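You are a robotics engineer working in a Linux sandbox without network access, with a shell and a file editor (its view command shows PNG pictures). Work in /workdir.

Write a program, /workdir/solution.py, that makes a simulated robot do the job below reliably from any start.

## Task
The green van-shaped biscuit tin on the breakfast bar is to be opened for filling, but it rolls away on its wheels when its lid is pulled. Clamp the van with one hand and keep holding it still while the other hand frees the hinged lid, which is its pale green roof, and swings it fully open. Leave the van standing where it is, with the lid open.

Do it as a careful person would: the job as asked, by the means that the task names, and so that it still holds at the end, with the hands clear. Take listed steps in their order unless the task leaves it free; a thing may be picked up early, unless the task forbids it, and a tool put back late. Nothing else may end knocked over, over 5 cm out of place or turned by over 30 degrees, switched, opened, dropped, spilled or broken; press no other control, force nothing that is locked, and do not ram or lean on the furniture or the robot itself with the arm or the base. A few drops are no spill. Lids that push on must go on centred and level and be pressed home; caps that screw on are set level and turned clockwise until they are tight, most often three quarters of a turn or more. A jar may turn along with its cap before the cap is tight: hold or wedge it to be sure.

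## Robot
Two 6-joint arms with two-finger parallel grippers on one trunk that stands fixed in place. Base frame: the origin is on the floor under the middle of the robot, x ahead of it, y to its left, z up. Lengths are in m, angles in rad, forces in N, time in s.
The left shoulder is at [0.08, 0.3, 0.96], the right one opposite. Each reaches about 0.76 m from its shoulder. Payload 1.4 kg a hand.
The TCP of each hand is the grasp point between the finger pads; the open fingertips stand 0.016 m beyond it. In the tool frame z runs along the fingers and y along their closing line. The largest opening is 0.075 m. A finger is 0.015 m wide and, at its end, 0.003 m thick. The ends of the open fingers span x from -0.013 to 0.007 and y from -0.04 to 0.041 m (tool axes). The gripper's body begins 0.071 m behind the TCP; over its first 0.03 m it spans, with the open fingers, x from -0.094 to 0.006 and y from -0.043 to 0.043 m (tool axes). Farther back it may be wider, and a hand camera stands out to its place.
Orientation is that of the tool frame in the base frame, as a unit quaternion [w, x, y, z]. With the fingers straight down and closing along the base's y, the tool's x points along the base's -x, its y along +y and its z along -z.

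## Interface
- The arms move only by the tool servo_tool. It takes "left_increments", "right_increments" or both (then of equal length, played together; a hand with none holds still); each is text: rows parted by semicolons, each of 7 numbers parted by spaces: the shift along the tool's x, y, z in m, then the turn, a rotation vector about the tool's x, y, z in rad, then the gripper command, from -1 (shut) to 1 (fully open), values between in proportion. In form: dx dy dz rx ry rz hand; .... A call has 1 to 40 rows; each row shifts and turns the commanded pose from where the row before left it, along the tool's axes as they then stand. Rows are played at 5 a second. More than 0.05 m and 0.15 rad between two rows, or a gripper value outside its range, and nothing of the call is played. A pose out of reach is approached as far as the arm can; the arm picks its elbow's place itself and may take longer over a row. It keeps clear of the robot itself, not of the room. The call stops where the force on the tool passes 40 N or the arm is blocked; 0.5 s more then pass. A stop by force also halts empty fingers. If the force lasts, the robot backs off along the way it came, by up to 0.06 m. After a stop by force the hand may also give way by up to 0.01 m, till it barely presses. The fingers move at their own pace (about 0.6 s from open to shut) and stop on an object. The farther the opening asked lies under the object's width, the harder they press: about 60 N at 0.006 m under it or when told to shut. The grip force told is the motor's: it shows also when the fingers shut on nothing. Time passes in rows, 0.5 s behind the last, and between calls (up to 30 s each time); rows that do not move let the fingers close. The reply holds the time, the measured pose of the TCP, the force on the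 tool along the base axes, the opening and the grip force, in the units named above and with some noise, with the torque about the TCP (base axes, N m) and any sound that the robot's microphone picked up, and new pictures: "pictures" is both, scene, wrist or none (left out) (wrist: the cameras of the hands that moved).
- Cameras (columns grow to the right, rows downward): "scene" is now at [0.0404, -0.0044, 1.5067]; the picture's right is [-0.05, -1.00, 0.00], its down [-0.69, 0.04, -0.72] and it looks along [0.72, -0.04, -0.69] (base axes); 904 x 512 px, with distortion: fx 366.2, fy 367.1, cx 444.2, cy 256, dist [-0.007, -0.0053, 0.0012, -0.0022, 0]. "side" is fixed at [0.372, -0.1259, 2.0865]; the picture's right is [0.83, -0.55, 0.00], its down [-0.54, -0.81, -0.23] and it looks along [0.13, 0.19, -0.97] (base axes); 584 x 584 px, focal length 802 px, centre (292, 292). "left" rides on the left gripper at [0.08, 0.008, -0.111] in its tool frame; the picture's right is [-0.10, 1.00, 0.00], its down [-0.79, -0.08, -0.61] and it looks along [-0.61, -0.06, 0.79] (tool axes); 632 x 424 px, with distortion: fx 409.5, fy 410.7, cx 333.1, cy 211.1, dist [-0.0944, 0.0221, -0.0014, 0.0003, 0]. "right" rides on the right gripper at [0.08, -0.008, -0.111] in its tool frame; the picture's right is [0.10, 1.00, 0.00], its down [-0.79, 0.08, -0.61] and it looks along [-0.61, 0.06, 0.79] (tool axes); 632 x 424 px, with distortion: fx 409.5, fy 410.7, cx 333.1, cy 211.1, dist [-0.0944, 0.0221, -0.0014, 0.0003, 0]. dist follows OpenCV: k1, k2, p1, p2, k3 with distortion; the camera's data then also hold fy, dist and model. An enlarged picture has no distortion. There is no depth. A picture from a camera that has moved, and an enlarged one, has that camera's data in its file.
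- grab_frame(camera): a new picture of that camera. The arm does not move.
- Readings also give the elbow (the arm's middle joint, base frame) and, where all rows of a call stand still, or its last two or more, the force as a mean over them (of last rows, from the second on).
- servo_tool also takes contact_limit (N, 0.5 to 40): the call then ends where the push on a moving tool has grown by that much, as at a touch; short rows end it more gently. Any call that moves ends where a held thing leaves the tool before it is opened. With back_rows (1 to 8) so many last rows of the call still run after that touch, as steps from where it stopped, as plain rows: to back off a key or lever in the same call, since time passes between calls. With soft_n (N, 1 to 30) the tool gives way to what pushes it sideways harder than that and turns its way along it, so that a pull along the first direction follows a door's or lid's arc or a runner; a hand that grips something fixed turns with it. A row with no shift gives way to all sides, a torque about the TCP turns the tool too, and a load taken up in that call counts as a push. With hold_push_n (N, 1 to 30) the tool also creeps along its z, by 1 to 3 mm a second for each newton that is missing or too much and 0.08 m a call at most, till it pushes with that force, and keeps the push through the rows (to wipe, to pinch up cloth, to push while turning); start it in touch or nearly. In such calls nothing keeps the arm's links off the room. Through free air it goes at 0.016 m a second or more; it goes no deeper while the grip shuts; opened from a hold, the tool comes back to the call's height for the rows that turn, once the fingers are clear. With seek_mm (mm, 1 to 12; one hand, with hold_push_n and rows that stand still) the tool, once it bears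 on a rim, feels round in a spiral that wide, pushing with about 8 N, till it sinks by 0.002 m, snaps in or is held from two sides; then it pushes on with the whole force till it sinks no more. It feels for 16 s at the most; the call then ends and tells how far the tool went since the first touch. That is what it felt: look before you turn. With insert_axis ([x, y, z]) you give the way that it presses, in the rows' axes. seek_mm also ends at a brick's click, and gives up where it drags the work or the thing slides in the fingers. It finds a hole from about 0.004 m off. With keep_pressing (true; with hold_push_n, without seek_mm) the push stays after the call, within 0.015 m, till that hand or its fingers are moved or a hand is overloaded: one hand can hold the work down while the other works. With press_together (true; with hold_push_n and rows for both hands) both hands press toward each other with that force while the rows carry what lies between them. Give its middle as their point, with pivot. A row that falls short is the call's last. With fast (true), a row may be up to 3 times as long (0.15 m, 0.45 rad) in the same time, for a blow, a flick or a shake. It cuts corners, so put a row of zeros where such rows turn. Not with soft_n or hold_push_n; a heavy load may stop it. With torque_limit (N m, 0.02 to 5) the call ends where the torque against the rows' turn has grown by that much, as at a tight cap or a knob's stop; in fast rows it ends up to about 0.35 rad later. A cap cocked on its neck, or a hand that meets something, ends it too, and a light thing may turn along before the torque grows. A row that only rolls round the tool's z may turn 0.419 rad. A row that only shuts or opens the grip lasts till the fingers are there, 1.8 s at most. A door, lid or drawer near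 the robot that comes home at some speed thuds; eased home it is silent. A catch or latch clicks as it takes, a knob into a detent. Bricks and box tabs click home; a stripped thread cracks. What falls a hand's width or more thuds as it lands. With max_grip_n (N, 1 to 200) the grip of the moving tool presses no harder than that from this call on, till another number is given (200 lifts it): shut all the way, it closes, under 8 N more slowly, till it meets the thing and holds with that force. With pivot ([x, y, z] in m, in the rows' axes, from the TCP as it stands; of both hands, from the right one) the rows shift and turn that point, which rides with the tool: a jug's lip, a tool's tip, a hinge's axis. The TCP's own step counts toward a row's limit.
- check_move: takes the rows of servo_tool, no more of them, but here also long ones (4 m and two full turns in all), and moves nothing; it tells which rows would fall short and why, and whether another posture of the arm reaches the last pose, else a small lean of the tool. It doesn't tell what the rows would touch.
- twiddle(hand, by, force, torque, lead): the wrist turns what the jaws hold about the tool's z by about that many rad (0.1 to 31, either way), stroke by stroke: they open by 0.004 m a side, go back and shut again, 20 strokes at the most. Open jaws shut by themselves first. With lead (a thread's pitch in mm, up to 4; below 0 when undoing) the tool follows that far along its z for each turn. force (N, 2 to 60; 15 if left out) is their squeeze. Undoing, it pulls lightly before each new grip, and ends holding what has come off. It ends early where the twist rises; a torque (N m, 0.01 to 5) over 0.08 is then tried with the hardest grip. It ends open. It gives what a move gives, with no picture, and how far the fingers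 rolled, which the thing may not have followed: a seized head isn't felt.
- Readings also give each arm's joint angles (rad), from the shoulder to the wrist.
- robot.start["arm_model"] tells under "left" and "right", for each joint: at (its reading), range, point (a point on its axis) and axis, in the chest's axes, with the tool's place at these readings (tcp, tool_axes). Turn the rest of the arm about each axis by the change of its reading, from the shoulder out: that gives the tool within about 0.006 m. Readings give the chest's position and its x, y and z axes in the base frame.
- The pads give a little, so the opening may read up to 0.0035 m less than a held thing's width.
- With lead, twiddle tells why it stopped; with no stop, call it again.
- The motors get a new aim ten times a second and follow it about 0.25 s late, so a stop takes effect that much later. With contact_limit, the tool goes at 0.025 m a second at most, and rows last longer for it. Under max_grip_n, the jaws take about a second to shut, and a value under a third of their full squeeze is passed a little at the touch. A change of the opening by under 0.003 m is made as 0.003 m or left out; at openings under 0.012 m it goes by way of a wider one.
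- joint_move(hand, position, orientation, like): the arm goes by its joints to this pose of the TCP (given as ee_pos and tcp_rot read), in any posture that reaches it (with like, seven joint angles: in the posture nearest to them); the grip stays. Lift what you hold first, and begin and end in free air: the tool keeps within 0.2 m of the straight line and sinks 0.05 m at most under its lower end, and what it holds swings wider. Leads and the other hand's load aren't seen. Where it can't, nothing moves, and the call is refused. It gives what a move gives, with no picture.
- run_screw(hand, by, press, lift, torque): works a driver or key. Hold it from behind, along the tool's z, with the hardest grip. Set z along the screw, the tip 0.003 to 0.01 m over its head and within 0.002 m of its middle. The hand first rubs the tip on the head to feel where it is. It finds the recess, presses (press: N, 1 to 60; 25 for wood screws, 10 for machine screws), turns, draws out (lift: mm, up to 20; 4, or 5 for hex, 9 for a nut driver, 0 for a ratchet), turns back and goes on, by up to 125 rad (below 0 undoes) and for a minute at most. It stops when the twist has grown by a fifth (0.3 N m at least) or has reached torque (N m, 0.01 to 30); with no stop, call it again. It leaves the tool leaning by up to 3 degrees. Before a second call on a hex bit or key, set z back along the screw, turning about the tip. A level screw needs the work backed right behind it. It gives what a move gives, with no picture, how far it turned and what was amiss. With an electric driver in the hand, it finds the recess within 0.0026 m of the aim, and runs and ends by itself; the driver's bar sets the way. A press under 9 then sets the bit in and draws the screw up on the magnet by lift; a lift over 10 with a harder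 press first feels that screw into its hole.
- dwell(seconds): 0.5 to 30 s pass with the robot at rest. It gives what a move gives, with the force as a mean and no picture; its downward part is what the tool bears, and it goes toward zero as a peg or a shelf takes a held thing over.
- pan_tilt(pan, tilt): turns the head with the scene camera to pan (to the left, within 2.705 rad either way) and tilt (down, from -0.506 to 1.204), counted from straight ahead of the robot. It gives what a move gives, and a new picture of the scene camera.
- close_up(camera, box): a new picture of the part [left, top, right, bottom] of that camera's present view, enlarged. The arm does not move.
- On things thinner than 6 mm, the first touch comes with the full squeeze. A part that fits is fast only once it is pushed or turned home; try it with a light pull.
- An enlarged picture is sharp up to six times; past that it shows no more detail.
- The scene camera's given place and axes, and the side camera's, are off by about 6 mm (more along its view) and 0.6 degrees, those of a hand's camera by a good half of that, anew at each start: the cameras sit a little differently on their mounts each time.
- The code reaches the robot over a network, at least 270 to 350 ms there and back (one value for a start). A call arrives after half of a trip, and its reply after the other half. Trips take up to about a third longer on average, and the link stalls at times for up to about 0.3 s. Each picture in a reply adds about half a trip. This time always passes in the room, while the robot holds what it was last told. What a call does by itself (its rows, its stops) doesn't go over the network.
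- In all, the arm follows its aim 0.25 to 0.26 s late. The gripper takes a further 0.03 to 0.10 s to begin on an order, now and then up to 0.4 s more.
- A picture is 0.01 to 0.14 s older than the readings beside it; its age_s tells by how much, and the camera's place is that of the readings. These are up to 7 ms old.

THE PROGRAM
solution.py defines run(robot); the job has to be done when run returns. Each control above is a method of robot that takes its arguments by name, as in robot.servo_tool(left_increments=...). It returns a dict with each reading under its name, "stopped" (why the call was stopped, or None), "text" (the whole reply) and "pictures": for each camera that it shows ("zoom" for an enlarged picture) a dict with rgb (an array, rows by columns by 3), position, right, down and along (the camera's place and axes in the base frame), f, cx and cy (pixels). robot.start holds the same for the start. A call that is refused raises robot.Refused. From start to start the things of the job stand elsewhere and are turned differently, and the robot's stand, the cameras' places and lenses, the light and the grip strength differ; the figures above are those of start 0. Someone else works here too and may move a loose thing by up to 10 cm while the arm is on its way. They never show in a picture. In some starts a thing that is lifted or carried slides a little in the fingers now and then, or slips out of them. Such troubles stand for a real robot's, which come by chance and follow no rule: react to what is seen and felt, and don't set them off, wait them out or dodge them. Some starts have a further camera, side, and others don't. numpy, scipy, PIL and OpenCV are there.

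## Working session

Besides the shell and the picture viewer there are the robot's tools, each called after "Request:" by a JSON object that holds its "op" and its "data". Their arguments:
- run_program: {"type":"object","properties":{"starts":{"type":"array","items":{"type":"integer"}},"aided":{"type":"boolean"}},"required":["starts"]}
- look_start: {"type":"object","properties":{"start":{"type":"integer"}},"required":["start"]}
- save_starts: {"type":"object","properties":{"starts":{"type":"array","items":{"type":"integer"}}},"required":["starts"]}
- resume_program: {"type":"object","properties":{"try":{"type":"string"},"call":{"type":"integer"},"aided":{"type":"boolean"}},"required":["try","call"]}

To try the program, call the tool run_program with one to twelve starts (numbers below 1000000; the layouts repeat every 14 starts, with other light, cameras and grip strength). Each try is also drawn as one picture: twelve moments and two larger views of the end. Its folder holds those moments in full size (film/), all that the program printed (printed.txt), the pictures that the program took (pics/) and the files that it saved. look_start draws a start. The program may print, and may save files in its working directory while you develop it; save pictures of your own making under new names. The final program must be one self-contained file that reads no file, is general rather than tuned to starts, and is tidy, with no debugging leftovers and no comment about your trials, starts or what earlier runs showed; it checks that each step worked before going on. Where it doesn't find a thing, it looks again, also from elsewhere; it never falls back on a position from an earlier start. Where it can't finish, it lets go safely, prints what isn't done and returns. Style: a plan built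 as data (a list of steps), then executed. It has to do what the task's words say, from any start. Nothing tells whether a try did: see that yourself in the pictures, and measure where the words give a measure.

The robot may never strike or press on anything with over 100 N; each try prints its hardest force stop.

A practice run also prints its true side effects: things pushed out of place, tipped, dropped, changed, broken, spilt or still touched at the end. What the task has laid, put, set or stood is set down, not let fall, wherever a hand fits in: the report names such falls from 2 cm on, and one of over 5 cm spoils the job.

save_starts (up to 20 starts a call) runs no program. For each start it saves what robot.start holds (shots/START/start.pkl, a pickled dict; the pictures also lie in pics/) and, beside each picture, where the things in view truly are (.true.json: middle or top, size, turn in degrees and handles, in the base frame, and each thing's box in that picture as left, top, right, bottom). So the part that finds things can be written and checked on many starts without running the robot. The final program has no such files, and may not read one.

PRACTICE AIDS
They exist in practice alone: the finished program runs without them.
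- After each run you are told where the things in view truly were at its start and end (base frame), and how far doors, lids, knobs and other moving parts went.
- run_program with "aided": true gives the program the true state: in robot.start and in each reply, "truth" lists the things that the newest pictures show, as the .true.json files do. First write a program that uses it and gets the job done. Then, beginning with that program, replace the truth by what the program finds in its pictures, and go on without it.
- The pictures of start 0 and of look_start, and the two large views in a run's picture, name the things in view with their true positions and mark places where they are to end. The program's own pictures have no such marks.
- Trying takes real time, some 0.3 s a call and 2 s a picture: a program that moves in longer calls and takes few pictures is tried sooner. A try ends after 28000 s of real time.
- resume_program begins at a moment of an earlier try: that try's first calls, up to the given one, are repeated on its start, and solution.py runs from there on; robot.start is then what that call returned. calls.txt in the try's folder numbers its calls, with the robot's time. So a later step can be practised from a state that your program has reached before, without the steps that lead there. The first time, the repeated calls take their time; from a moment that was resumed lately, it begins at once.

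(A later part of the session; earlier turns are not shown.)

```bash
cd /workdir/dev && cat mk.sh && cat vision.py
```

```text
#!/bin/bash
cd /workdir/dev; cat vision.py motion.py job.py > lib.py; cat lib.py "$@" > ../solution.py
"""Opens the van-shaped biscuit tin.

One hand clamps the van's bonnet from the front. The other slips its shut fingers between the
bonnet and the lid's front lip, spreads them to free the lid, and leads the lid round its hinge
to the stop. The head camera finds the van and measures the lid's angle; each hand is placed
by its own camera, since the arms' readings are off by more than the job allows.
"""
from collections import namedtuple
from functools import partial
from itertools import product

import cv2
import numpy as np
from scipy.spatial.transform import Rotation

MM = 1e-3
EX, EY, EZ = np.eye(3)


# ---------------------------------------------------------------- geometry

def unit(v):
    v = np.asarray(v, float)
    return v / np.maximum(np.linalg.norm(v, axis=-1, keepdims=True), 1e-12)


def rot(vector):
    return Rotation.from_rotvec(vector).as_matrix()


def rotvec(matrix):
    return Rotation.from_matrix(matrix).as_rotvec()


def pose(turn, place):
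    out = np.eye(4)
    out[:3, :3], out[:3, 3] = turn, place
    return out


def axes(z, x):
    """The rotation with this z axis and its x axis as near to x as it can be."""
    z = unit(z)
    x = unit(np.asarray(x, float) - z * np.dot(x, z))
    return np.column_stack([x, np.cross(z, x), z])


def shifted(frame, by):
    return pose(frame[:3, :3], frame[:3, 3] + by)


def nudged(frame, step, about=None):
    """The frame, shifted by step[:3] and turned by step[3:] about a point (its own origin)."""
    about = frame[:3, 3] if about is None else about
    turn = rot(step[3:])
    return pose(turn @ frame[:3, :3], about + turn @ (frame[:3, 3] - about) + step[:3])


def gap(a, b, about=None):
    """The step that nudges frame a onto frame b."""
    about = a[:3, 3] if about is None else about
    turn = b[:3, :3] @ a[:3, :3].T
    return np.r_[b[:3, 3] - about - turn @ (a[:3, 3] - about), rotvec(turn)]


def apply(frame, points):
    return np.asarray(points) @ frame[:3, :3].T + frame[:3, 3]


# ---------------------------------------------------------------- shapes
# The van's frame: origin on the bar under its middle, x to its rear, z up.
# A mark is a point on a visible edge: place, direction, brighter side, and 1 for a thin line.

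LID = np.array([[-35.1, -42.1, 97.1], [103.1, 42.1, 105.1]]) * MM
BODY = np.array([[-29.3, -39.2, 18.0], [99.3, 39.2, 96.5]]) * MM
BONNET = np.array([[-103.0, -28.0, 20.0], [-25.0, 28.0, 66.3]]) * MM
ROOF_PANEL = np.array([[-22.8, 33.3, 105.1], [92.8, 33.3, 105.1],
                       [92.8, -33.3, 105.1], [-22.8, -33.3, 105.1]]) * MM
HINGE = np.array([101.4, 0.0, 98.0]) * MM
VAN_MIDDLE = np.array([0.0, 0.0, 60.0]) * MM
FULLY_OPEN = np.radians(110)
VAN_ROOM = np.array(list(product((-120, 165), (-55, 55), (0, 235)))) * MM   # holds the van at any lid angle
GREEN_AREA = 0.019                                                          # of its outline from above, m2


def upright(middle, yaw):
    """The frame of a van that stands with its middle here."""
    return pose(rot(EZ * yaw), middle - VAN_MIDDLE)


def lid_frame(angle):
    """Takes points of the shut lid to where they are at this opening angle."""
    turn = rot(EY * angle)
    return pose(turn, HINGE - turn @ HINGE)


def edge_marks(a, b, bright, count, line=0, trim=0.1):
    points = a + (b - a) * np.linspace(trim, 1 - trim, count)[:, None]
    return np.column_stack([points, np.tile(np.r_[unit(b - a), bright, line], (count, 1))])


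def patch_marks(corners, counts, line=0, trim=0.1):
    """Marks round a pale rectangle, or along a rectangle drawn as a line."""
    ends = zip(corners, np.roll(corners, -1, axis=0), counts * 2)
    return np.vstack([edge_marks(a, b, unit(corners.mean(0) - (a + b) / 2), n, line, trim)
                      for a, b, n in ends])


def disc_marks(centre, radius, face, outward, count):
    angle = np.linspace(0, 2 * np.pi, count, endpoint=False)[:, None]
    spoke = np.cos(angle) * np.cross(face, EZ) + np.sin(angle) * EZ
    return np.column_stack([centre + radius * spoke, np.cross(face, spoke),
                            outward * spoke, np.zeros(count)])


def outline_marks(box, radius, counts, eye):
    """Marks on the outline of a dark box with rounded edges, as seen from eye."""
    low, high = box[0] + radius, box[1] - radius
    marks = []
    for k in range(3):
        i, j = (k + 1) % 3, (k + 2) % 3
        for si, sj in ((-1, -1), (-1, 1), (1, -1), (1, 1)):
            core = np.zeros((counts[k], 3))
            core[:, k] = np.linspace(low[k], high[k], counts[k] + 2)[1:-1]
            core[:, i] = high[i] if si > 0 else low[i]
            core[:, j] = high[j] if sj > 0 else low[j]
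            along = np.tile(np.eye(3)[k], (counts[k], 1))
            out = unit(np.cross(along, eye - core))
            out *= np.sign(out[:, i] * si + out[:, j] * sj)[:, None]
            keep = (out[:, i] * si > 0) & (out[:, j] * sj > 0) & (np.abs(unit(eye - core)[:, k]) < 0.9)
            marks.append(np.column_stack([core + radius * out, along, out, np.zeros(counts[k])])[keep])
    return np.vstack(marks)


def crosses(eye, points, box, grow=0.0):
    """Whether the lines from eye to the points pass through the box."""
    way = points - eye
    way = np.where(np.abs(way) < 1e-9, 1e-9, way)
    a, b = (box[0] - grow - eye) / way, (box[1] + grow - eye) / way
    return np.maximum(np.minimum(a, b).max(1), 0) < np.minimum(np.maximum(a, b).min(1), 1)


def facing(marks, face, eye):
    return marks[unit(eye - marks[:, :3]) @ face > 0.2]


def carried(frame, marks):
    turn = frame[:3, :3].T
    return np.column_stack([apply(frame, marks[:, :3]), marks[:, 3:6] @ turn, marks[:, 6:9] @ turn, marks[:, 9]])


def prints():
    """The printed and plated patterns of the van's body, each with the way that it faces."""
    def front(x, y, low, high):
        return np.array([[x, y, low], [x, -y, low], [x, -y, high], [x, y, high]]) * MM

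    def flank(y, a, b, low, high):
        return np.array([[a, y, low], [b, y, low], [b, y, high], [a, y, high]]) * MM

    found = [(patch_marks(front(-30.0, 32.1, 68.2, 90.7), (14, 8)), -EX),
             (patch_marks(front(-104.0, 21.5, 23.9, 66.2), (8, 8)), -EX)]
    for side in (1, -1):
        border = patch_marks(flank(39.8 * side, -21.4, 91.0, 35.0, 88.8), (36, 20), line=1, trim=0.06)
        border = border[np.hypot(border[:, 0] - 64 * MM, border[:, 2] - 21 * MM) > 24 * MM]
        window = patch_marks(flank(39.8 * side, 55.1, 86.7, 60.5, 84.4), (6, 5), trim=0.2)
        hubs = [disc_marks(np.array([x, 48.8 * side, 21.0]) * MM, 13.5 * MM, side * EY, 1, 20)
                for x in (-70.5, 63.9)]
        found += [(marks, side * EY) for marks in [border, window] + hubs]
        lamp = disc_marks(np.array([-106.9, 30.8 * side, 56.0]) * MM, 7 * MM, -EX, -1, 12)
        corner = np.array([-103.6, 47.8 * side, 34.8]) * MM
        wing = np.vstack([edge_marks(corner, corner + np.array([19.6, 0, 16.1]) * MM, side * EY, 8),
                          edge_marks(corner, corner - 14 * MM * side * EY, -EZ, 5)])
        found += [(lamp, -EX), (wing, unit(EZ - 2 * EX))]
    return found


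PRINTS = prints()
ROOF_MARKS = patch_marks(ROOF_PANEL, (20, 12))


def lid_marks(eye, angle):
    """The marks of the lid at this angle that show from eye."""
    frame = lid_frame(angle)
    inner_eye = apply(np.linalg.inv(frame), eye)
    outline = carried(frame, outline_marks(LID, 3.5 * MM, (24, 14, 3), inner_eye))
    before_body = crosses(eye, eye + 3 * (outline[:, :3] - eye), BODY, MM)
    return np.vstack([outline[~before_body], carried(frame, facing(ROOF_MARKS, EZ, inner_eye))])


def body_marks(eye, angle):
    """The marks of the body that show from eye, with the lid at this angle."""
    outline = outline_marks(BODY, 5.5 * MM, (12, 8, 12), eye)
    marks = np.vstack([outline[outline[:, 2] > 50 * MM]] + [facing(m, face, eye) for m, face in PRINTS])
    points, to_lid = marks[:, :3], np.linalg.inv(lid_frame(angle))
    hidden = (crosses(eye, points, BODY, -3 * MM) | crosses(eye, points, BONNET, -2 * MM)
              | crosses(apply(to_lid, eye), apply(to_lid, points), LID))
    return marks[~hidden]


def van_marks(eye, angle):
    return np.vstack([lid_marks(eye, angle), body_marks(eye, angle)])


# One finger's outline in the tool frame, y counted outward from its pad.
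FINGER_EDGES = np.array([[[12.1, 18.2, -54.2], [8.8, 5.6, -15.2]], [[8.8, 5.6, -15.2], [6.6, 2.5, 12.9]],
                         [[-5.1, 0, 15.9], [-17.6, 0, 1.9]], [[-17.6, 0, 1.9], [-41.2, 0, -35.3]]]) * MM
FINGER_HULL = np.array([[6.6, 0, 14], [6.6, 3, 14], [-5, 0, 16], [13, 0, -65],
                        [13, 24, -65], [12, 20, -52], [-60, 0, -65]]) * MM


def finger_points(points, side, width):
    return (points + EY * width / 2) * [1, side, 1]


def finger_marks(width):
    return np.vstack([edge_marks(*finger_points(edge, side, width), EY * side * outward, 12, trim=0.12)
                      for side in (-1, 1) for edge, outward in zip(FINGER_EDGES, (1, 1, -1, -1))])


# ---------------------------------------------------------------- pictures

WAYS = 16

# How far a fit looks: its prior's spread, the span across the picture (m), and the trials round a prior.
Search = namedtuple('Search', 'spread span rolls scales orbits')
ANYWHERE = Search([0.1] * 3 + [0.007, 0.007, 0.2], 0.04, [0], np.geomspace(0.72, 1.18, 9), [0])
FROM_HEAD = Search([0.02] * 3 + [0.005, 0.005, 0.1], 0.02, [-0.04, 0, 0.04], [0.96, 1, 1.04], [0])
FIRST_SIGHT = Search([0.02] * 3 + [0.07] * 3, 0.06, [-0.1, -0.05, 0, 0.05, 0.1],
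                     [0.9, 0.95, 1, 1.05, 1.1], [-0.06, 0, 0.06])
NEXT_SIGHT = Search([0.008] * 3 + [0.025] * 3, 0.02, [-0.03, 0, 0.03], [0.94, 0.97, 1, 1.03, 1.06], [0])


class Fit(namedtuple('Fit', 'camera agreeing count')):
    """A camera in a shape's frame, the number of marks that lie on edges, and the number in view."""

    def holds(self, share):
        return self.agreeing >= max(30, share * self.count)


class Picture:
    """A picture without distortion, to which shapes are fitted by their edges."""

    def __init__(self, shot):
        self.lens = np.array([[shot['f'], 0, shot['cx']], [0, shot.get('fy', shot['f']), shot['cy']], [0, 0, 1.0]])
        self.rgb = np.ascontiguousarray(shot['rgb'], np.uint8)
        if shot.get('dist') is not None:
            self.rgb = cv2.undistort(self.rgb, self.lens, np.asarray(shot['dist'], float))
        self.camera = pose(axes(shot['along'], shot['right']), shot['position'])
        # Green paint and fingers are dark in red light; nearly all else is bright in it.
        self.light = cv2.GaussianBlur(np.sqrt(self.rgb[:, :, 0].astype(np.float32) + 6), (0, 0), 0.8)
        self.size = np.array(self.light.shape[::-1])
        self.free = np.ones(self.light.shape, np.uint8)

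    def pixels(self, camera, points):
        seen = (np.atleast_2d(points) - camera[:3, 3]) @ camera[:3, :3]
        return seen[:, :2] / np.maximum(seen[:, 2:], 0.005) * np.diag(self.lens)[:2] + self.lens[:2, 2]

    def rays(self, pixels):
        pixels = np.atleast_2d(pixels)
        return unit(np.column_stack([pixels, np.ones(len(pixels))]) @ np.linalg.inv(self.lens).T)

    def hide_fingers(self, mount, width):
        for side in (-1, 1):
            corners = self.pixels(mount, finger_points(FINGER_HULL, side, width))
            cv2.fillConvexPoly(self.free, cv2.convexHull(np.round(corners).astype(np.int32)), 0)
        self.free = cv2.erode(self.free, np.ones((9, 9), np.uint8))

    def lay(self, camera, marks):
        """Where marks fall, and the unit normals there, toward their brighter side."""
        at = self.pixels(camera, marks[:, :3])
        normal = unit(self.pixels(camera, marks[:, :3] + 1e-4 * marks[:, 3:6]) - at)[:, ::-1] * [-1, 1]
        bright = self.pixels(camera, marks[:, :3] + 1e-4 * marks[:, 6:9]) - at
        return at, normal * np.where((bright * normal).sum(1) < 0, -1, 1)[:, None]

    def in_view(self, at):
        cell = np.clip(np.round(at), 0, self.size - 1).astype(int)
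        return (at > 4).all(1) & (at < self.size - 5).all(1) & (self.free[cell[:, 1], cell[:, 0]] > 0)

    def edges_near(self, at, normal, is_line, reach, line_px):
        """For each mark, the distance along its normal to the best edge, and how clear that is."""
        steps = np.arange(-reach - 4, reach + 4.01, 0.5)
        profile = 0
        for aside in (-2, 0, 2):
            probe = (at + aside * normal[:, ::-1] * [-1, 1])[:, None] + steps[None, :, None] * normal[:, None]
            profile = profile + cv2.remap(self.light, probe.astype(np.float32), None, cv2.INTER_LINEAR,
                                          borderMode=cv2.BORDER_REPLICATE) / 3

        def moved(by):
            return profile[:, 8 + by:len(steps) - 8 + by]

        half = int(np.clip(2 * line_px + 3, 4, 8))
        ridge = 2 * moved(0) - moved(half) - moved(-half) - 0.5 * np.abs(moved(half) - moved(-half))
        answer = np.where(is_line[:, None], ridge, moved(3) - moved(-3))
        before, here, after = answer[:, :-2], answer[:, 1:-1], answer[:, 2:]
        steps = steps[9:-9]
        peak = np.where((here > before) & (here >= after), here, 0)
        best = np.arange(len(at)), (np.minimum(peak, 2.5) * np.exp(-0.7 * (steps / reach) ** 2)).argmax(1)
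        bend = np.minimum(before[best] - 2 * here[best] + after[best], -1e-6)
        distance = steps[best[1]] + 0.5 * np.clip(0.5 * (before[best] - after[best]) / bend, -1, 1)
        return distance, np.clip((peak[best] - 0.25) / 0.5, 0, 1)

    def px_per_mm(self, camera, point):
        return MM * self.lens[0, 0] / max(np.dot(point - camera[:3, 3], camera[:3, 2]), 0.03)

    def compare(self, camera, marks, reach):
        """The marks in view, where they fall, their normals, and what edges_near() finds there."""
        marks = marks[self.in_view(self.pixels(camera, marks[:, :3]))]
        if len(marks) < 10:
            return None
        at, normal = self.lay(camera, marks)
        line_px = self.px_per_mm(camera, marks[:, :3].mean(0))
        return (marks, at, normal) + self.edges_near(at, normal, marks[:, 9] > 0, reach, line_px)

    def refine(self, shape, camera, prior, spread, about, reaches):
        """Moves the camera, in the shape's frame, till the shape's marks lie on edges."""
        stiffness = np.diag(np.asarray(spread, float) ** -2)
        for reach in reaches:
            found = self.compare(camera, shape(camera[:3, 3]), reach)
            if found is None:
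                return Fit(camera, 0.0, 0)
            marks, at, normal, distance, clear = found
            slope = np.column_stack([((self.pixels(nudged(camera, 1e-5 * e, about), marks[:, :3]) - at)
                                      * normal).sum(1) / 1e-5 for e in np.eye(6)])
            step, pull = np.zeros(6), stiffness @ gap(camera, prior, about)
            for power in (1, 1, 1, 2, 2, 2):
                weight = clear / (1 + ((distance - slope @ step) / max(0.7, reach / 4)) ** 2) ** power
                step = np.linalg.solve(slope.T @ (slope * weight[:, None]) + stiffness,
                                       slope.T @ (weight * distance) + pull)
            camera = nudged(camera, step, about)
        near = max(1.0, 0.75 * self.px_per_mm(camera, marks[:, :3].mean(0)))
        return Fit(camera, clear[np.abs(distance - slope @ step) < near].sum(), len(marks))

    def edge_maps(self, cell, border):
        """For each of WAYS directions, a small picture of the edges that brighten that way."""
        small = cv2.resize(self.light, None, fx=1 / cell, fy=1 / cell, interpolation=cv2.INTER_AREA)
        gx, gy = cv2.Sobel(small, cv2.CV_32F, 1, 0) / 4, cv2.Sobel(small, cv2.CV_32F, 0, 1) / 4
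        free = cv2.resize(self.free, small.shape[::-1], interpolation=cv2.INTER_NEAREST)
        maps = []
        for angle in np.arange(WAYS) * 2 * np.pi / WAYS:
            c, s = np.cos(angle), np.sin(angle)
            edge = (np.clip(gx * c + gy * s - np.abs(gy * c - gx * s), 0, 1.2) * free).astype(np.float32)
            maps.append(np.pad(cv2.GaussianBlur(cv2.dilate(edge, np.ones((2, 2))), (0, 0), 0.8), border))
        return maps

    def guesses(self, shape, priors, search, cell):
        """Cameras near the priors for which the van falls roughly on edges, the best first."""
        n = int(np.ceil(search.span / MM * self.px_per_mm(priors[0], VAN_MIDDLE) / cell))
        maps, size, found = self.edge_maps(cell, 2 * n), 2 * n + 1, []
        for prior, roll, scale, across, upward in product(priors, search.rolls, search.scales,
                                                          search.orbits, search.orbits):
            away = prior[:3, 3] - VAN_MIDDLE
            turn = unit(away) * roll + prior[:3, :2] @ [across, upward]
            trial = nudged(prior, np.r_[away * (scale - 1), turn], VAN_MIDDLE)
            marks = shape(trial[:3, 3])
            at, normal = self.lay(trial, marks)
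            ways = np.round(np.arctan2(normal[:, 1], normal[:, 0]) * WAYS / (2 * np.pi)).astype(int)
            votes = np.zeros((size, size), np.float32)
            for (x, y), way, thin in zip(np.floor((at + 0.5) / cell).astype(int) + n, ways, marks[:, 9]):
                if 0 <= x <= maps[0].shape[1] - size and 0 <= y <= maps[0].shape[0] - size:
                    for k in ((way, way + WAYS // 2) if thin else (way,)):
                        votes += maps[k % WAYS][y:y + size, x:x + size] * (0.7 if thin else 1)
            row, column = np.unravel_index(votes.argmax(), votes.shape)
            middle = self.pixels(trial, VAN_MIDDLE)[0]
            old, new = self.rays([middle, middle + cell * np.array([column - n, row - n])])
            found.append((votes.max(), pose(trial[:3, :3] @ rot(np.cross(new, old)), trial[:3, 3]), prior))
        return [guess[1:] for guess in sorted(found, key=lambda guess: -guess[0])]

    def fit(self, shape, priors, search):
        """The camera in the van's frame that suits the picture best, searched round the priors."""
        cell = int(np.clip(np.round(2 * self.px_per_mm(priors[0], VAN_MIDDLE)), 1, 4))
        reaches = [max(2, round(cell * k)) for k in (3.3, 2.3, 1.7, 1.3, 1, 1)]
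        starts = [(priors[0], priors[0])] + self.guesses(shape, priors, search, cell)[:8]
        fits = [self.refine(shape, start, prior, search.spread, VAN_MIDDLE, reaches) for start, prior in starts]
        return max(fits, key=lambda fit: fit.agreeing - 0.25 * fit.count)

    def lid_angle(self, camera):
        """The lid's angle as this camera in the van's frame sees it, or None."""
        near = max(1.0, self.px_per_mm(camera, VAN_MIDDLE))
        scores = {}
        for angle in np.radians(np.arange(-1, 116, 0.5)):
            found = self.compare(camera, lid_marks(camera[:3, 3], angle), int(2 * near + 1))
            if found:
                distance, clear = found[3:]
                scores[angle] = (clear * np.exp(-0.5 * (distance / near) ** 2)).sum() - 0.25 * len(clear)
        angle = max(scores, key=scores.get, default=None)
        return angle if angle is not None and scores[angle] > 12 else None

    def green_places(self, height=None):
        """Where the middle of the van would be for each large patch of green paint.

        Without the height of the bar, a patch's distance is judged from its size."""
        red, green, blue = cv2.split(cv2.GaussianBlur(self.rgb, (0, 0), 1).astype(np.float32))
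        paint = ((green > 1.1 * red + 2) & (green > 1.05 * blue + 2)).astype(np.uint8)
        paint = cv2.morphologyEx(paint, cv2.MORPH_CLOSE, np.ones((7, 7), np.uint8))
        hulls = [cv2.convexHull(c) for c in cv2.findContours(paint, cv2.RETR_EXTERNAL, cv2.CHAIN_APPROX_SIMPLE)[0]]
        places = []
        for patch in sorted((cv2.moments(hull) for hull in hulls), key=lambda m: -m['m00']):
            if patch['m00'] < 150:
                break
            ray = self.rays([patch['m10'] / patch['m00'], patch['m01'] / patch['m00']])[0]
            way = self.camera[:3, :3] @ ray
            if height is None:
                distance = self.lens[0, 0] * np.sqrt(GREEN_AREA / (patch['m00'] * ray[2] ** 3))
            else:
                distance = (height + VAN_MIDDLE[2] - self.camera[2, 3]) / min(way[2], -1e-3)
            places.append(self.camera[:3, 3] + way * distance)
        return [place for place in places if np.linalg.norm(place[:2]) < 1.2][:4]

    def van(self, camera):
        """The van's frame, set upright, from this picture's camera in that frame."""
        frame = self.camera @ np.linalg.inv(camera)
        return upright(apply(frame, VAN_MIDDLE), np.arctan2(frame[1, 0], frame[0, 0]))

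    def spot(self, angle, height=None):
        """The van's frame, wherever it stands in the picture and however it is turned, or None."""
        for place in self.green_places(height):
            priors = [np.linalg.inv(upright(place, yaw)) @ self.camera for yaw in np.radians(np.arange(0, 360, 8))]
            fit = self.fit(partial(van_marks, angle=angle), priors, ANYWHERE)
            if fit.holds(0.5):
                return self.van(fit.camera)
        return None
```

```bash
cd /workdir/dev && cat motion.py && cat job.py && cat dbg.py
```

```text
# ---------------------------------------------------------------- arms

class Failed(Exception):
    """A step did not work."""


JOINTS = [0, 1, 3, 4, 5, 6]                     # the read angles that belong to real joints
OPEN = 0.075
MOST_LEAD = np.repeat([0.014, 0.04], 3)         # keeps the push light if a hand meets something


def read_pose(reply, hand):
    w, x, y, z = reply[hand + '_tcp_rot']
    return pose(Rotation.from_quat([x, y, z, w]).as_matrix(), reply[hand + '_ee_pos'])


def line(a, b, step=0.03, turn=0.1):
    """Poses from a (left out) to b in even steps."""
    way = gap(a, b)
    count = int(max(1, np.ceil(np.linalg.norm(way[:3]) / step), np.ceil(np.linalg.norm(way[3:]) / turn)))
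    return [nudged(a, way * k / count) for k in range(1, count + 1)]


class Arm:
    """One arm's kinematics, and what is known of how its hand lies off its readings."""

    def __init__(self, hand, start):
        model, chest = start['arm_model'][hand], pose(np.array(start['chest axes']).T, start['chest position'])
        self.hand = hand
        self.zero = np.array(model['at'])[JOINTS]
        self.limits = np.array(model['range'])[JOINTS]
        self.pivots = apply(chest, np.array(model['point'])[JOINTS])
        self.spins = unit(np.array(model['axis'])[JOINTS]) @ chest[:3, :3].T
        self.home = chest @ pose(axes(model['tool_axes'][2], model['tool_axes'][0]), model['tcp'])
        self.note(start)
        self.aim = self.read            # the commanded pose
        self.opening = OPEN             # the commanded opening
        self.lead = np.zeros(6)         # how far the aim has to lie past a goal
        self.bend = np.zeros(6)         # true joint angles less the read ones
        self.offset = np.zeros(3)       # what then remains of the hand's place
        self.mount = None               # the hand's camera in the tool frame

    def note(self, reply):
        self.read = read_pose(reply, self.hand)
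        self.angles = np.array(reply[self.hand + '_joint angles'])[JOINTS]
        self.width = reply[self.hand + '_width']
        self.squeeze = reply[self.hand + '_gripper_force']
        self.force = np.array(reply[self.hand + '_contact_force'])

    def links(self, angles):
        frames, frame = [], np.eye(4)
        for pivot, turn in zip(self.pivots, rot(self.spins * (angles - self.zero)[:, None])):
            frame = frame @ pose(turn, pivot - turn @ pivot)
            frames.append(frame)
        return frames

    def tool(self, angles):
        return self.links(angles)[-1] @ self.home

    def jacobian(self, angles):
        frames = self.links(angles)
        tool = frames[-1] @ self.home
        spins = np.array([f[:3, :3] @ s for f, s in zip(frames, self.spins)])
        pivots = np.array([apply(f, p) for f, p in zip(frames, self.pivots)])
        return tool, np.vstack([np.cross(spins, tool[:3, 3] - pivots).T, spins.T])

    def solve(self, goal):
        """Joint angles for a tool pose, and by how much they miss it."""
        way = goal[:3, 3] - 0.15 * goal[:3, 2] - self.pivots[0]
        angles = np.array([np.arctan2(way[1], way[0]), 0.4, 1.5, 0.3, 1.57, 0.0])
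        weights = np.repeat([1.0, 0.2], 3)
        low, high = self.limits[:, 0] + 0.004, self.limits[:, 1] - 0.004
        for _ in range(80):
            tool, slope = self.jacobian(angles)
            miss, slope = gap(tool, goal) * weights, slope * weights[:, None]
            if np.linalg.norm(miss) < 2e-5:
                break
            push = slope.T @ miss
            slope[:, ((angles <= low) & (push < 0)) | ((angles >= high) & (push > 0))] = 0
            step = np.linalg.solve(slope.T @ slope + 2e-4 * np.eye(6), slope.T @ miss)
            angles = np.clip(angles + step * min(1, 0.3 / max(np.abs(step).max(), 1e-9)), low, high)
        return angles, np.linalg.norm(miss)

    def reaches(self, goal):
        """Whether the hand can truly get to the goal, with some reach to spare."""
        want = self.as_read(goal)
        spare = 0.008 * unit(want[:3, 3] - 0.2 * want[:3, 2] - self.pivots[0])
        return all(self.solve(p)[1] < 5e-4 for p in (want, shifted(want, spare)))

    def true(self):
        """Where the hand truly is."""
        slip = self.tool(self.angles + self.bend) @ np.linalg.inv(self.tool(self.angles))
        return shifted(slip @ self.read, self.offset)

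    def as_read(self, goal):
        """What the readings say when the hand is truly at the goal."""
        goal = shifted(goal, -self.offset)
        angles, _ = self.solve(goal)
        return self.tool(angles - self.bend) @ np.linalg.inv(self.tool(angles)) @ goal

    def learn(self, seen):
        """Takes in that the hand is now truly at this pose; its turn is put down to the wrist."""
        for _ in range(4):
            slope = self.jacobian(self.angles + self.bend)[1][3:, 3:]
            miss = gap(self.true(), seen)[3:]
            self.bend[3:] += np.linalg.solve(slope.T @ slope + 1e-3 * np.eye(3), slope.T @ miss)
        self.offset = self.offset + gap(self.true(), seen)[:3]

    def find_mount(self, picture):
        """Finds how the camera sits on the hand, from where it shows the fingers."""
        given = np.linalg.inv(self.read) @ picture.camera
        fit = picture.refine(lambda eye: finger_marks(self.width), given, given,
                             [0.0035] * 3 + [0.005] * 3, given[:3, 3], (45, 30, 15, 8, 5, 3, 3))
        self.mount = fit.camera if fit.holds(0.5) else given

    def sweep(self, goal):
        """Aims from the present one to the goal along a straight line of the joints."""
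        first, last = self.solve(self.aim)[0], self.solve(goal)[0]
        shares = np.linspace(0, 1, 61)
        fine = [self.tool(first + (last - first) * share) for share in shares]
        steps = np.array([gap(a, b) for a, b in zip(fine, fine[1:])])
        cost = np.maximum(np.linalg.norm(steps[:, :3], axis=1) / 0.03, np.linalg.norm(steps[:, 3:], axis=1) / 0.1)
        spent = np.r_[0, np.cumsum(cost)]
        shares = np.interp(np.linspace(0, spent[-1], int(spent[-1]) + 2), spent, shares)
        return [self.tool(first + (last - first) * share) for share in shares]


class Rig:
    """The robot: plays paths and keeps the arms' state."""

    def __init__(self, robot):
        self.robot = robot
        self.arms = {hand: Arm(hand, robot.start) for hand in ('left', 'right')}

    def play(self, arm, path, openings=None):
        """Leads the arm's aim along the path, a row for each pose."""
        openings = np.broadcast_to(arm.opening if openings is None else openings, len(path))
        for first in range(0, len(path), 40):
            rows, last = [], arm.aim
            for aim, opening in zip(path[first:first + 40], openings[first:first + 40]):
                step = np.linalg.inv(last) @ aim
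                numbers = np.r_[step[:3, 3], rotvec(step[:3, :3]), 2 * opening / OPEN - 1]
                rows.append(' '.join('%.5f' % number for number in numbers))
                last = aim
            reply = self.robot.servo_tool(**{arm.hand + '_increments': ';'.join(rows)})
            for each in self.arms.values():
                each.note(reply)
            arm.aim, arm.opening = last, opening
            if reply['stopped']:
                arm.aim, arm.lead = arm.read, np.zeros(6)
                raise Failed('the %s hand was stopped: %s' % (arm.hand, reply['stopped']))

    def grip(self, arm, openings):
        self.play(arm, [arm.aim] * len(openings), openings)

    def travel(self, arm, goal, opening):
        """A long move through free air."""
        arm.lead = np.zeros(6)
        self.play(arm, arm.sweep(arm.as_read(goal)), opening)

    def move(self, arm, goal, step=0.02, within=None, opening=None):
        """A straight move; with a tolerance, the aim is then led on to make up for friction."""
        want = arm.as_read(goal)
        self.play(arm, line(arm.aim, nudged(want, arm.lead), step), opening)
        for _ in range(4 if within else 0):
            miss = gap(arm.read, want)
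            if np.linalg.norm(miss[:3]) < within:
                break
            arm.lead = np.clip(arm.lead + 0.6 * miss, -MOST_LEAD, MOST_LEAD)
            self.play(arm, line(arm.aim, nudged(want, arm.lead), 0.0015))


# ---------------------------------------------------------------- the job
# Places of the TCP in the van's frame, in mm; y counts toward the robot.

HOLDER_AWAY = (-175, 0, 145)
HOLDER_LOOK = (-115, 0, 97)
HOLDER_OVER = (-80, 0, 81)
HOLDER_GRIP = (-80, 0, 66)          # on the bonnet's sides, above the wings
# The holder's pitch and its skew to the van in degrees: the best first, the last reach farthest.
HOLDER_STYLES = [(30, 0), (26, 0), (22, 0), (22, 5), (22, 10), (22, 15), (22, 22)]

OPENER_AWAY = (130, 150, 150)
OPENER_LOOKS = [(50, 130, 140), (-40, 92, 92)]
SLOT_MOUTH = (-42, 60, 81)          # the slot lies between the bonnet and the lid's lip
SLOT_INSIDE = (-42, 33, 81)
UNDER_LIP = (-36.5, 33, 81)         # the fingers' edges touch the windscreen
OVER_RIM = (-37, 32, 108)
UNDER_LID = (-15, 30, 92)           # rides with the lid
BESIDE_LID = (-15, 100, 92)         # rides with the lid

PRY_START, PRY_END = 0.021, 0.036   # openings at which the fingers fill the slot, and stop
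BONNET_WIDTH = BONNET[1, 1] - BONNET[0, 1]
FREED = np.radians(3)
AJAR = np.radians(18)               # from here on the shut fingers fit under the lid from the side
OPEN_ENOUGH = FULLY_OPEN - np.radians(2)
HEAD_VIEWS = [(0.0, 0.8), (0.6, 0.8), (-0.6, 0.8), (0.0, 1.15), (0.0, 0.45)]


class Job:
    """What is known of the van, and the acts of the plan."""

    def __init__(self, robot):
        self.robot, self.rig = robot, Rig(robot)
        self.raised = False
        self.van = None                 # its frame
        self.seen = False               # whether van and lid are up to date
        self.lid = 0.0
        self.side = 1                   # the sign of the van's y toward the robot
        self.holder = self.opener = None
        self.stand = None               # where the van was clamped
        self.overswing = np.radians(2)  # how far past the stop the opener aims
        self.clear = True               # whether both hands are away from the van

    # ------------------------------------------------------------ poses

    def place(self, arm):
        """Where the arm's TCP is, in the terms of the places above."""
        return apply(np.linalg.inv(self.van), arm.true()[:3, 3]) * [1, self.side, 1] / MM

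    def at(self, turn, place, lid=0.0):
        return self.van @ lid_frame(lid) @ pose(turn, np.multiply(place, [1, self.side, 1]) * MM)

    def holder_pose(self, place, style):
        """Fingers toward the rear and down, closing across the van, the camera beneath."""
        pitch, skew = np.radians(style)
        return self.at(rot(-self.side * skew * EZ) @ axes([np.cos(pitch), 0, -np.sin(pitch)], -EZ), place)

    def holder_style(self, *places):
        for style in HOLDER_STYLES:
            if all(self.holder.reaches(self.holder_pose(place, style)) for place in places):
                return style
        raise Failed('the bonnet is out of reach')

    def holder_goal(self, place):
        return self.holder_pose(place, self.holder_style(place))

    def opener_pose(self, place, lid=0.0):
        """Fingers across the van, their straight edge along the windscreen, closing upright."""
        return self.at(axes([0.09, -self.side, 0], EX), place, lid)

    # ------------------------------------------------------------ looking

    def picture(self, camera):
        return Picture(self.robot.grab_frame(camera=camera)['pictures'][camera])

    def inspect(self, van, view, camera):
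        """Measures van and lid in an enlarged picture, if the van is about at this frame."""
        corners = view.pixels(view.camera, apply(van, VAN_ROOM))
        low, high = np.clip([corners.min(0), corners.max(0)], 0, view.size).astype(int).tolist()
        if min(high[0] - low[0], high[1] - low[1]) < 40:
            return False
        close = Picture(self.robot.close_up(camera=camera, box=low + high)['pictures']['zoom'])
        prior = np.linalg.inv(van) @ close.camera
        fit = close.fit(partial(body_marks, angle=self.lid), [prior], FROM_HEAD)
        lid = close.lid_angle(fit.camera) if fit.holds(0.5) else None
        if lid is None:
            return False
        fit = close.refine(partial(van_marks, angle=lid), fit.camera, prior, FROM_HEAD.spread, VAN_MIDDLE, (5, 3, 3))
        self.van, self.lid, self.seen = close.van(fit.camera), lid, True
        return True

    def look_with(self, camera):
        view = self.picture(camera)
        if self.van is not None and self.inspect(self.van, view, camera):
            return True
        van = view.spot(self.lid, None if self.van is None else self.van[2, 3])
        return van is not None and self.inspect(van, view, camera)

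    def look(self):
        """Finds van and lid afresh: from the head as it stands, turned, and from the side camera."""
        self.seen = False
        if self.look_with('scene'):
            return
        for pan, tilt in HEAD_VIEWS:
            self.robot.pan_tilt(pan=pan, tilt=tilt)
            if self.look_with('scene'):
                return
        self.robot.pan_tilt(pan=HEAD_VIEWS[0][0], tilt=HEAD_VIEWS[0][1])
        if not ('side' in self.robot.start['pictures'] and self.look_with('side')):
            raise Failed('the van is not to be seen')

    def sight(self, arm, search=NEXT_SIGHT):
        """Learns from the hand's camera where the hand is in relation to the van."""
        for _ in range(2):
            view = self.picture(arm.hand)
            view.hide_fingers(arm.mount, arm.width)
            prior = np.linalg.inv(self.van) @ arm.true() @ arm.mount
            fit = view.fit(partial(van_marks, angle=self.lid), [prior], search)
            seen = self.van @ fit.camera @ np.linalg.inv(arm.mount)
            if fit.holds(0.55) and np.linalg.norm(gap(arm.true(), seen)[:3]) < 0.75 * search.span:
                arm.learn(seen)
                return
        raise Failed('the %s hand does not see the van where it was' % arm.hand)

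    # ------------------------------------------------------------ checks

    def is_clamped(self):
        holder = self.holder
        return (holder is not None and holder.opening == 0 and holder.squeeze > 15
                and abs(holder.width - BONNET_WIDTH) < 0.005)

    def is_freed(self):
        return self.seen and self.lid > FREED

    def is_open(self):
        return self.seen and self.lid > OPEN_ENOUGH

    def has_stayed(self):
        return self.stand is None or np.linalg.norm(gap(self.stand, self.van)[:2]) < 0.03

    def require_clamp(self):
        if not self.is_clamped():
            raise Failed('the van has left the grip')

    def require_at(self, arm, place, tolerance):
        if np.any(np.abs(self.place(arm) - place) > tolerance):
            raise Failed('the %s hand did not get to its place' % arm.hand)

    # ------------------------------------------------------------ acts

    def raise_hands(self):
        """Up past the edge of the bar, then on with the fingers tipped forward, as the wrist needs."""
        for hand, arm in self.rig.arms.items():
            if arm.mount is None:
                arm.find_mount(Picture(self.robot.start['pictures'][hand]))
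            shoulder = arm.pivots[1]
            low = shifted(arm.aim, EZ * max(0.0, shoulder[2] + 0.04 - arm.aim[2, 3]))
            outward = unit((low[:3, 3] - shoulder) * [1, 1, 0])
            tip = max(0.0, 0.6 - np.arcsin(low[:3, 2] @ outward))
            high = nudged(low, np.r_[EZ * (shoulder[2] + 0.16 - low[2, 3]), tip * np.cross(outward, EZ)])
            self.rig.play(arm, line(arm.aim, low) + line(low, high), OPEN)
        self.raised = all(arm.read[2, 3] > arm.pivots[1][2] + 0.12 for arm in self.rig.arms.values())

    def find_van(self):
        """The hand on the side of the bonnet is to hold the van."""
        self.look()
        if self.holder is None:
            self.side = 1 if self.van[1, 0] > 0 else -1
            self.opener, self.holder = [self.rig.arms[hand] for hand in ('left', 'right')[::self.side]]

    def clamp_van(self):
        holder, rig = self.holder, self.rig
        for _ in range(3):
            before = self.van
            rig.travel(holder, self.holder_goal(HOLDER_AWAY), OPEN)
            self.look()
            if np.linalg.norm(gap(before, self.van)[:3]) < 0.015:
                break
        self.sight(holder, FIRST_SIGHT)
        self.clear = False
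        rig.move(holder, self.holder_goal(HOLDER_LOOK))
        self.sight(holder)
        style = self.holder_style(HOLDER_OVER, HOLDER_GRIP)
        rig.move(holder, self.holder_pose(HOLDER_OVER, style), 0.01, 0.003)
        self.sight(holder)
        rig.move(holder, self.holder_pose(HOLDER_GRIP, style), 0.003, 0.002)
        self.require_at(holder, HOLDER_GRIP, (5, 4, 4.5))
        rig.grip(holder, [0.069, 0.063, 0.058, 0.054, 0, 0, 0])
        self.look()
        self.stand = self.van

    def bring_opener(self):
        """Brings the shut fingers beside the van, where the hand's camera places them."""
        for place, search in zip(OPENER_LOOKS, (FIRST_SIGHT, FIRST_SIGHT)):
            self.rig.travel(self.opener, self.opener_pose(place), 0)
            self.sight(self.opener, search)

    def enter_slot(self):
        """Puts the shut fingers between the bonnet and the lid's front lip."""
        opener, rig = self.opener, self.rig
        self.bring_opener()
        rig.move(opener, self.opener_pose(SLOT_MOUTH), 0.012, 0.003)
        self.sight(opener)
        rig.move(opener, self.opener_pose(SLOT_MOUTH), 0.003, 0.002)
        self.require_at(opener, SLOT_MOUTH, (3, 6, 5))
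        rig.move(opener, self.opener_pose(SLOT_INSIDE), 0.006, 0.003)
        self.sight(opener)
        for _ in range(3):
            rig.move(opener, self.opener_pose(UNDER_LIP), 0.002, 0.003)
            self.sight(opener)
            if self.place(opener)[0] > UNDER_LIP[0] - 2.5:
                break
        self.require_at(opener, UNDER_LIP, (3.5, 4, 7))

    def free_lid(self):
        """Spreading the fingers pushes lid and bonnet apart, so the van itself is not pulled."""
        opener = self.opener
        self.enter_slot()
        self.require_clamp()
        openings = np.repeat(np.arange(PRY_START - 0.006, PRY_END + 1e-4, 0.003), 2)
        path = [shifted(opener.aim, EZ * max(0.0, opening - PRY_START) / 2) for opening in openings]
        self.rig.play(opener, path, openings)
        self.look()

    def get_under_lid(self):
        """Brings the shut fingers under the lid; gives the angle at which they then stand."""
        opener, rig = self.opener, self.rig
        if self.lid < AJAR or self.place(opener)[1] < SLOT_MOUTH[1]:
            if self.place(opener)[1] > SLOT_MOUTH[1]:
                self.enter_slot()
            rig.move(opener, self.opener_pose(OVER_RIM), 0.006, 0.004, opening=0)
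            self.require_at(opener, OVER_RIM, (6, 6, 6))
            angle = np.radians(13)
        else:
            angle = self.lid - np.radians(7)
            rig.travel(opener, self.opener_pose(OPENER_LOOKS[0]), 0)
            self.sight(opener, FIRST_SIGHT)
            rig.travel(opener, self.opener_pose(BESIDE_LID, angle), 0)
            rig.move(opener, self.opener_pose(BESIDE_LID, angle), within=0.004)
        rig.move(opener, self.opener_pose(UNDER_LID, angle), 0.008)
        return angle

    def swing_lid(self):
        """Leads the lid round its hinge and eases it onto its stop, then withdraws."""
        opener, rig = self.opener, self.rig
        first, last = self.get_under_lid(), FULLY_OPEN + self.overswing
        slow = max(first, FULLY_OPEN - np.radians(10))
        self.overswing += np.radians(3)
        opener.lead = np.zeros(6)
        for angles in (np.arange(first, slow, np.radians(4)), np.linspace(slow, last, 12)):
            self.require_clamp()
            rig.play(opener, [opener.as_read(self.opener_pose(UNDER_LID, angle)) for angle in angles])
        rig.move(opener, self.opener_pose(UNDER_LID, slow), 0.008)
        self.withdraw_opener()
        self.look()

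    def withdraw_opener(self):
        opener = self.opener
        short = BESIDE_LID[1] - self.place(opener)[1]
        if short > 0:
            self.rig.move(opener, shifted(opener.true(), self.van[:3, 1] * self.side * short * MM), 0.012, opening=0)
        self.rig.travel(opener, self.opener_pose(OPENER_AWAY), 0)

    def withdraw_holder(self):
        holder, rig = self.holder, self.rig
        if holder.opening < OPEN:
            rig.grip(holder, np.minimum(holder.width + np.arange(-0.003, 0.02, 0.003), OPEN).tolist() + [OPEN] * 2)
        if self.place(holder)[2] < HOLDER_OVER[2]:
            rig.move(holder, shifted(holder.true(), EZ * 0.022), 0.006)
        rig.move(holder, self.holder_goal(HOLDER_AWAY))
        self.clear = True

    def let_go(self):
        self.withdraw_holder()
        self.look()

    def back_off(self, keep_clamp):
        """After a failure: takes the hands out of harm's way, so that the van can be looked at."""
        self.seen = False
        if self.clear:
            return
        self.withdraw_opener()
        if not (keep_clamp and self.is_clamped()):
            self.withdraw_holder()


# ---------------------------------------------------------------- the plan

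Step = namedtuple('Step', 'name act done')

PLAN = [
    Step('raise the hands', Job.raise_hands, lambda job: job.raised),
    Step('find the van', Job.find_van, lambda job: job.seen),
    Step('clamp the van', Job.clamp_van, lambda job: job.is_clamped() or job.is_open()),
    Step('free the lid', Job.free_lid, Job.is_freed),
    Step('swing the lid open', Job.swing_lid, Job.is_open),
    Step('let go, with the lid open', Job.let_go, lambda job: job.clear and job.is_open()),
]
ATTEMPTS = 6


def run(robot):
    """Goes through the plan, leaving out what is done; after a failure, backs off and starts over."""
    job = Job(robot)
    for attempts_left in reversed(range(ATTEMPTS)):
        try:
            for number, step in enumerate(PLAN):
                if not step.done(job):
                    step.act(job)
                    if not step.done(job):
                        raise Failed('the check after it failed')
            print('The lid is open and the hands are clear%s.'
                  % ('' if job.has_stayed() else ', but the van has not stayed in its place'))
            return
        except (Failed, robot.Refused) as trouble:
            print('Could not %s: %s.' % (step.name, trouble))
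        try:
            job.back_off(keep_clamp=attempts_left > 0)
        except (Failed, robot.Refused) as trouble:
            print('Could not back off: %s.' % trouble)
    print('Not done: %s.' % '; '.join(step.name for step in PLAN[number:]))


np.set_printoptions(precision=1,suppress=True,linewidth=200)
_fit=Picture.fit; _last={}
def fit(self,*a):
    f=_fit(self,*a); _last['f']=f; return f
Picture.fit=fit
_sight=Job.sight
def sight(self,arm,search=NEXT_SIGHT):
    p=self.place(arm); T=arm.true()
    try: _sight(self,arm,search)
    finally: print('  sight',arm.hand,round(_last['f'].agreeing),_last['f'].count,'at',self.place(arm),'corr',self.place(arm)-p,self.van[:3,:3].T@np.degrees(gap(T,arm.true())[3:]),_last.get('truth',''))
Job.sight=sight
_pic=Job.picture
def picture(self,camera):
    r=self.robot.grab_frame(camera=camera)
    _last['truth']=' '.join(str(x['centre'][:2])+str(x['yaw']) if 'yaw' in x else 'lid %s'%x.get('now') for x in r.get('truth',[]) if 'tin' in x['name']); _last['t']=r.get('time_s')
    return Picture(r['pictures'][camera])
Job.picture=picture
_insp=Job.inspect
def inspect(self,van,view,camera):
    ok=_insp(self,van,view,camera); V=self.van
    print('  inspect',camera,ok,round(_last['f'].agreeing),_last['f'].count,None if V is None else (V[:3,3]*1e3,round(float(np.degrees(np.arctan2(V[1,0],V[0,0]))),1)),'lid %.1f'%np.degrees(self.lid),_last.get('truth',''),'t',_last['t']); return ok
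Job.inspect=inspect
_req=Job.require_at
def require_at(self,arm,place,tol):
    print('  at',arm.hand,place,'miss',self.place(arm)-place,'lead',self.van[:3,:3].T@arm.lead[:3]*1e3,'pitch %.1f'%np.degrees(np.arcsin(-arm.true()[2,2]))); _req(self,arm,place,tol)
Job.require_at=require_at
```

```bash
cd /workdir/dev && ./mk.sh dbg.py && python3 -c "import ast;ast.parse(open('/workdir/solution.py').read())" && echo ok
```

```text
ok
```

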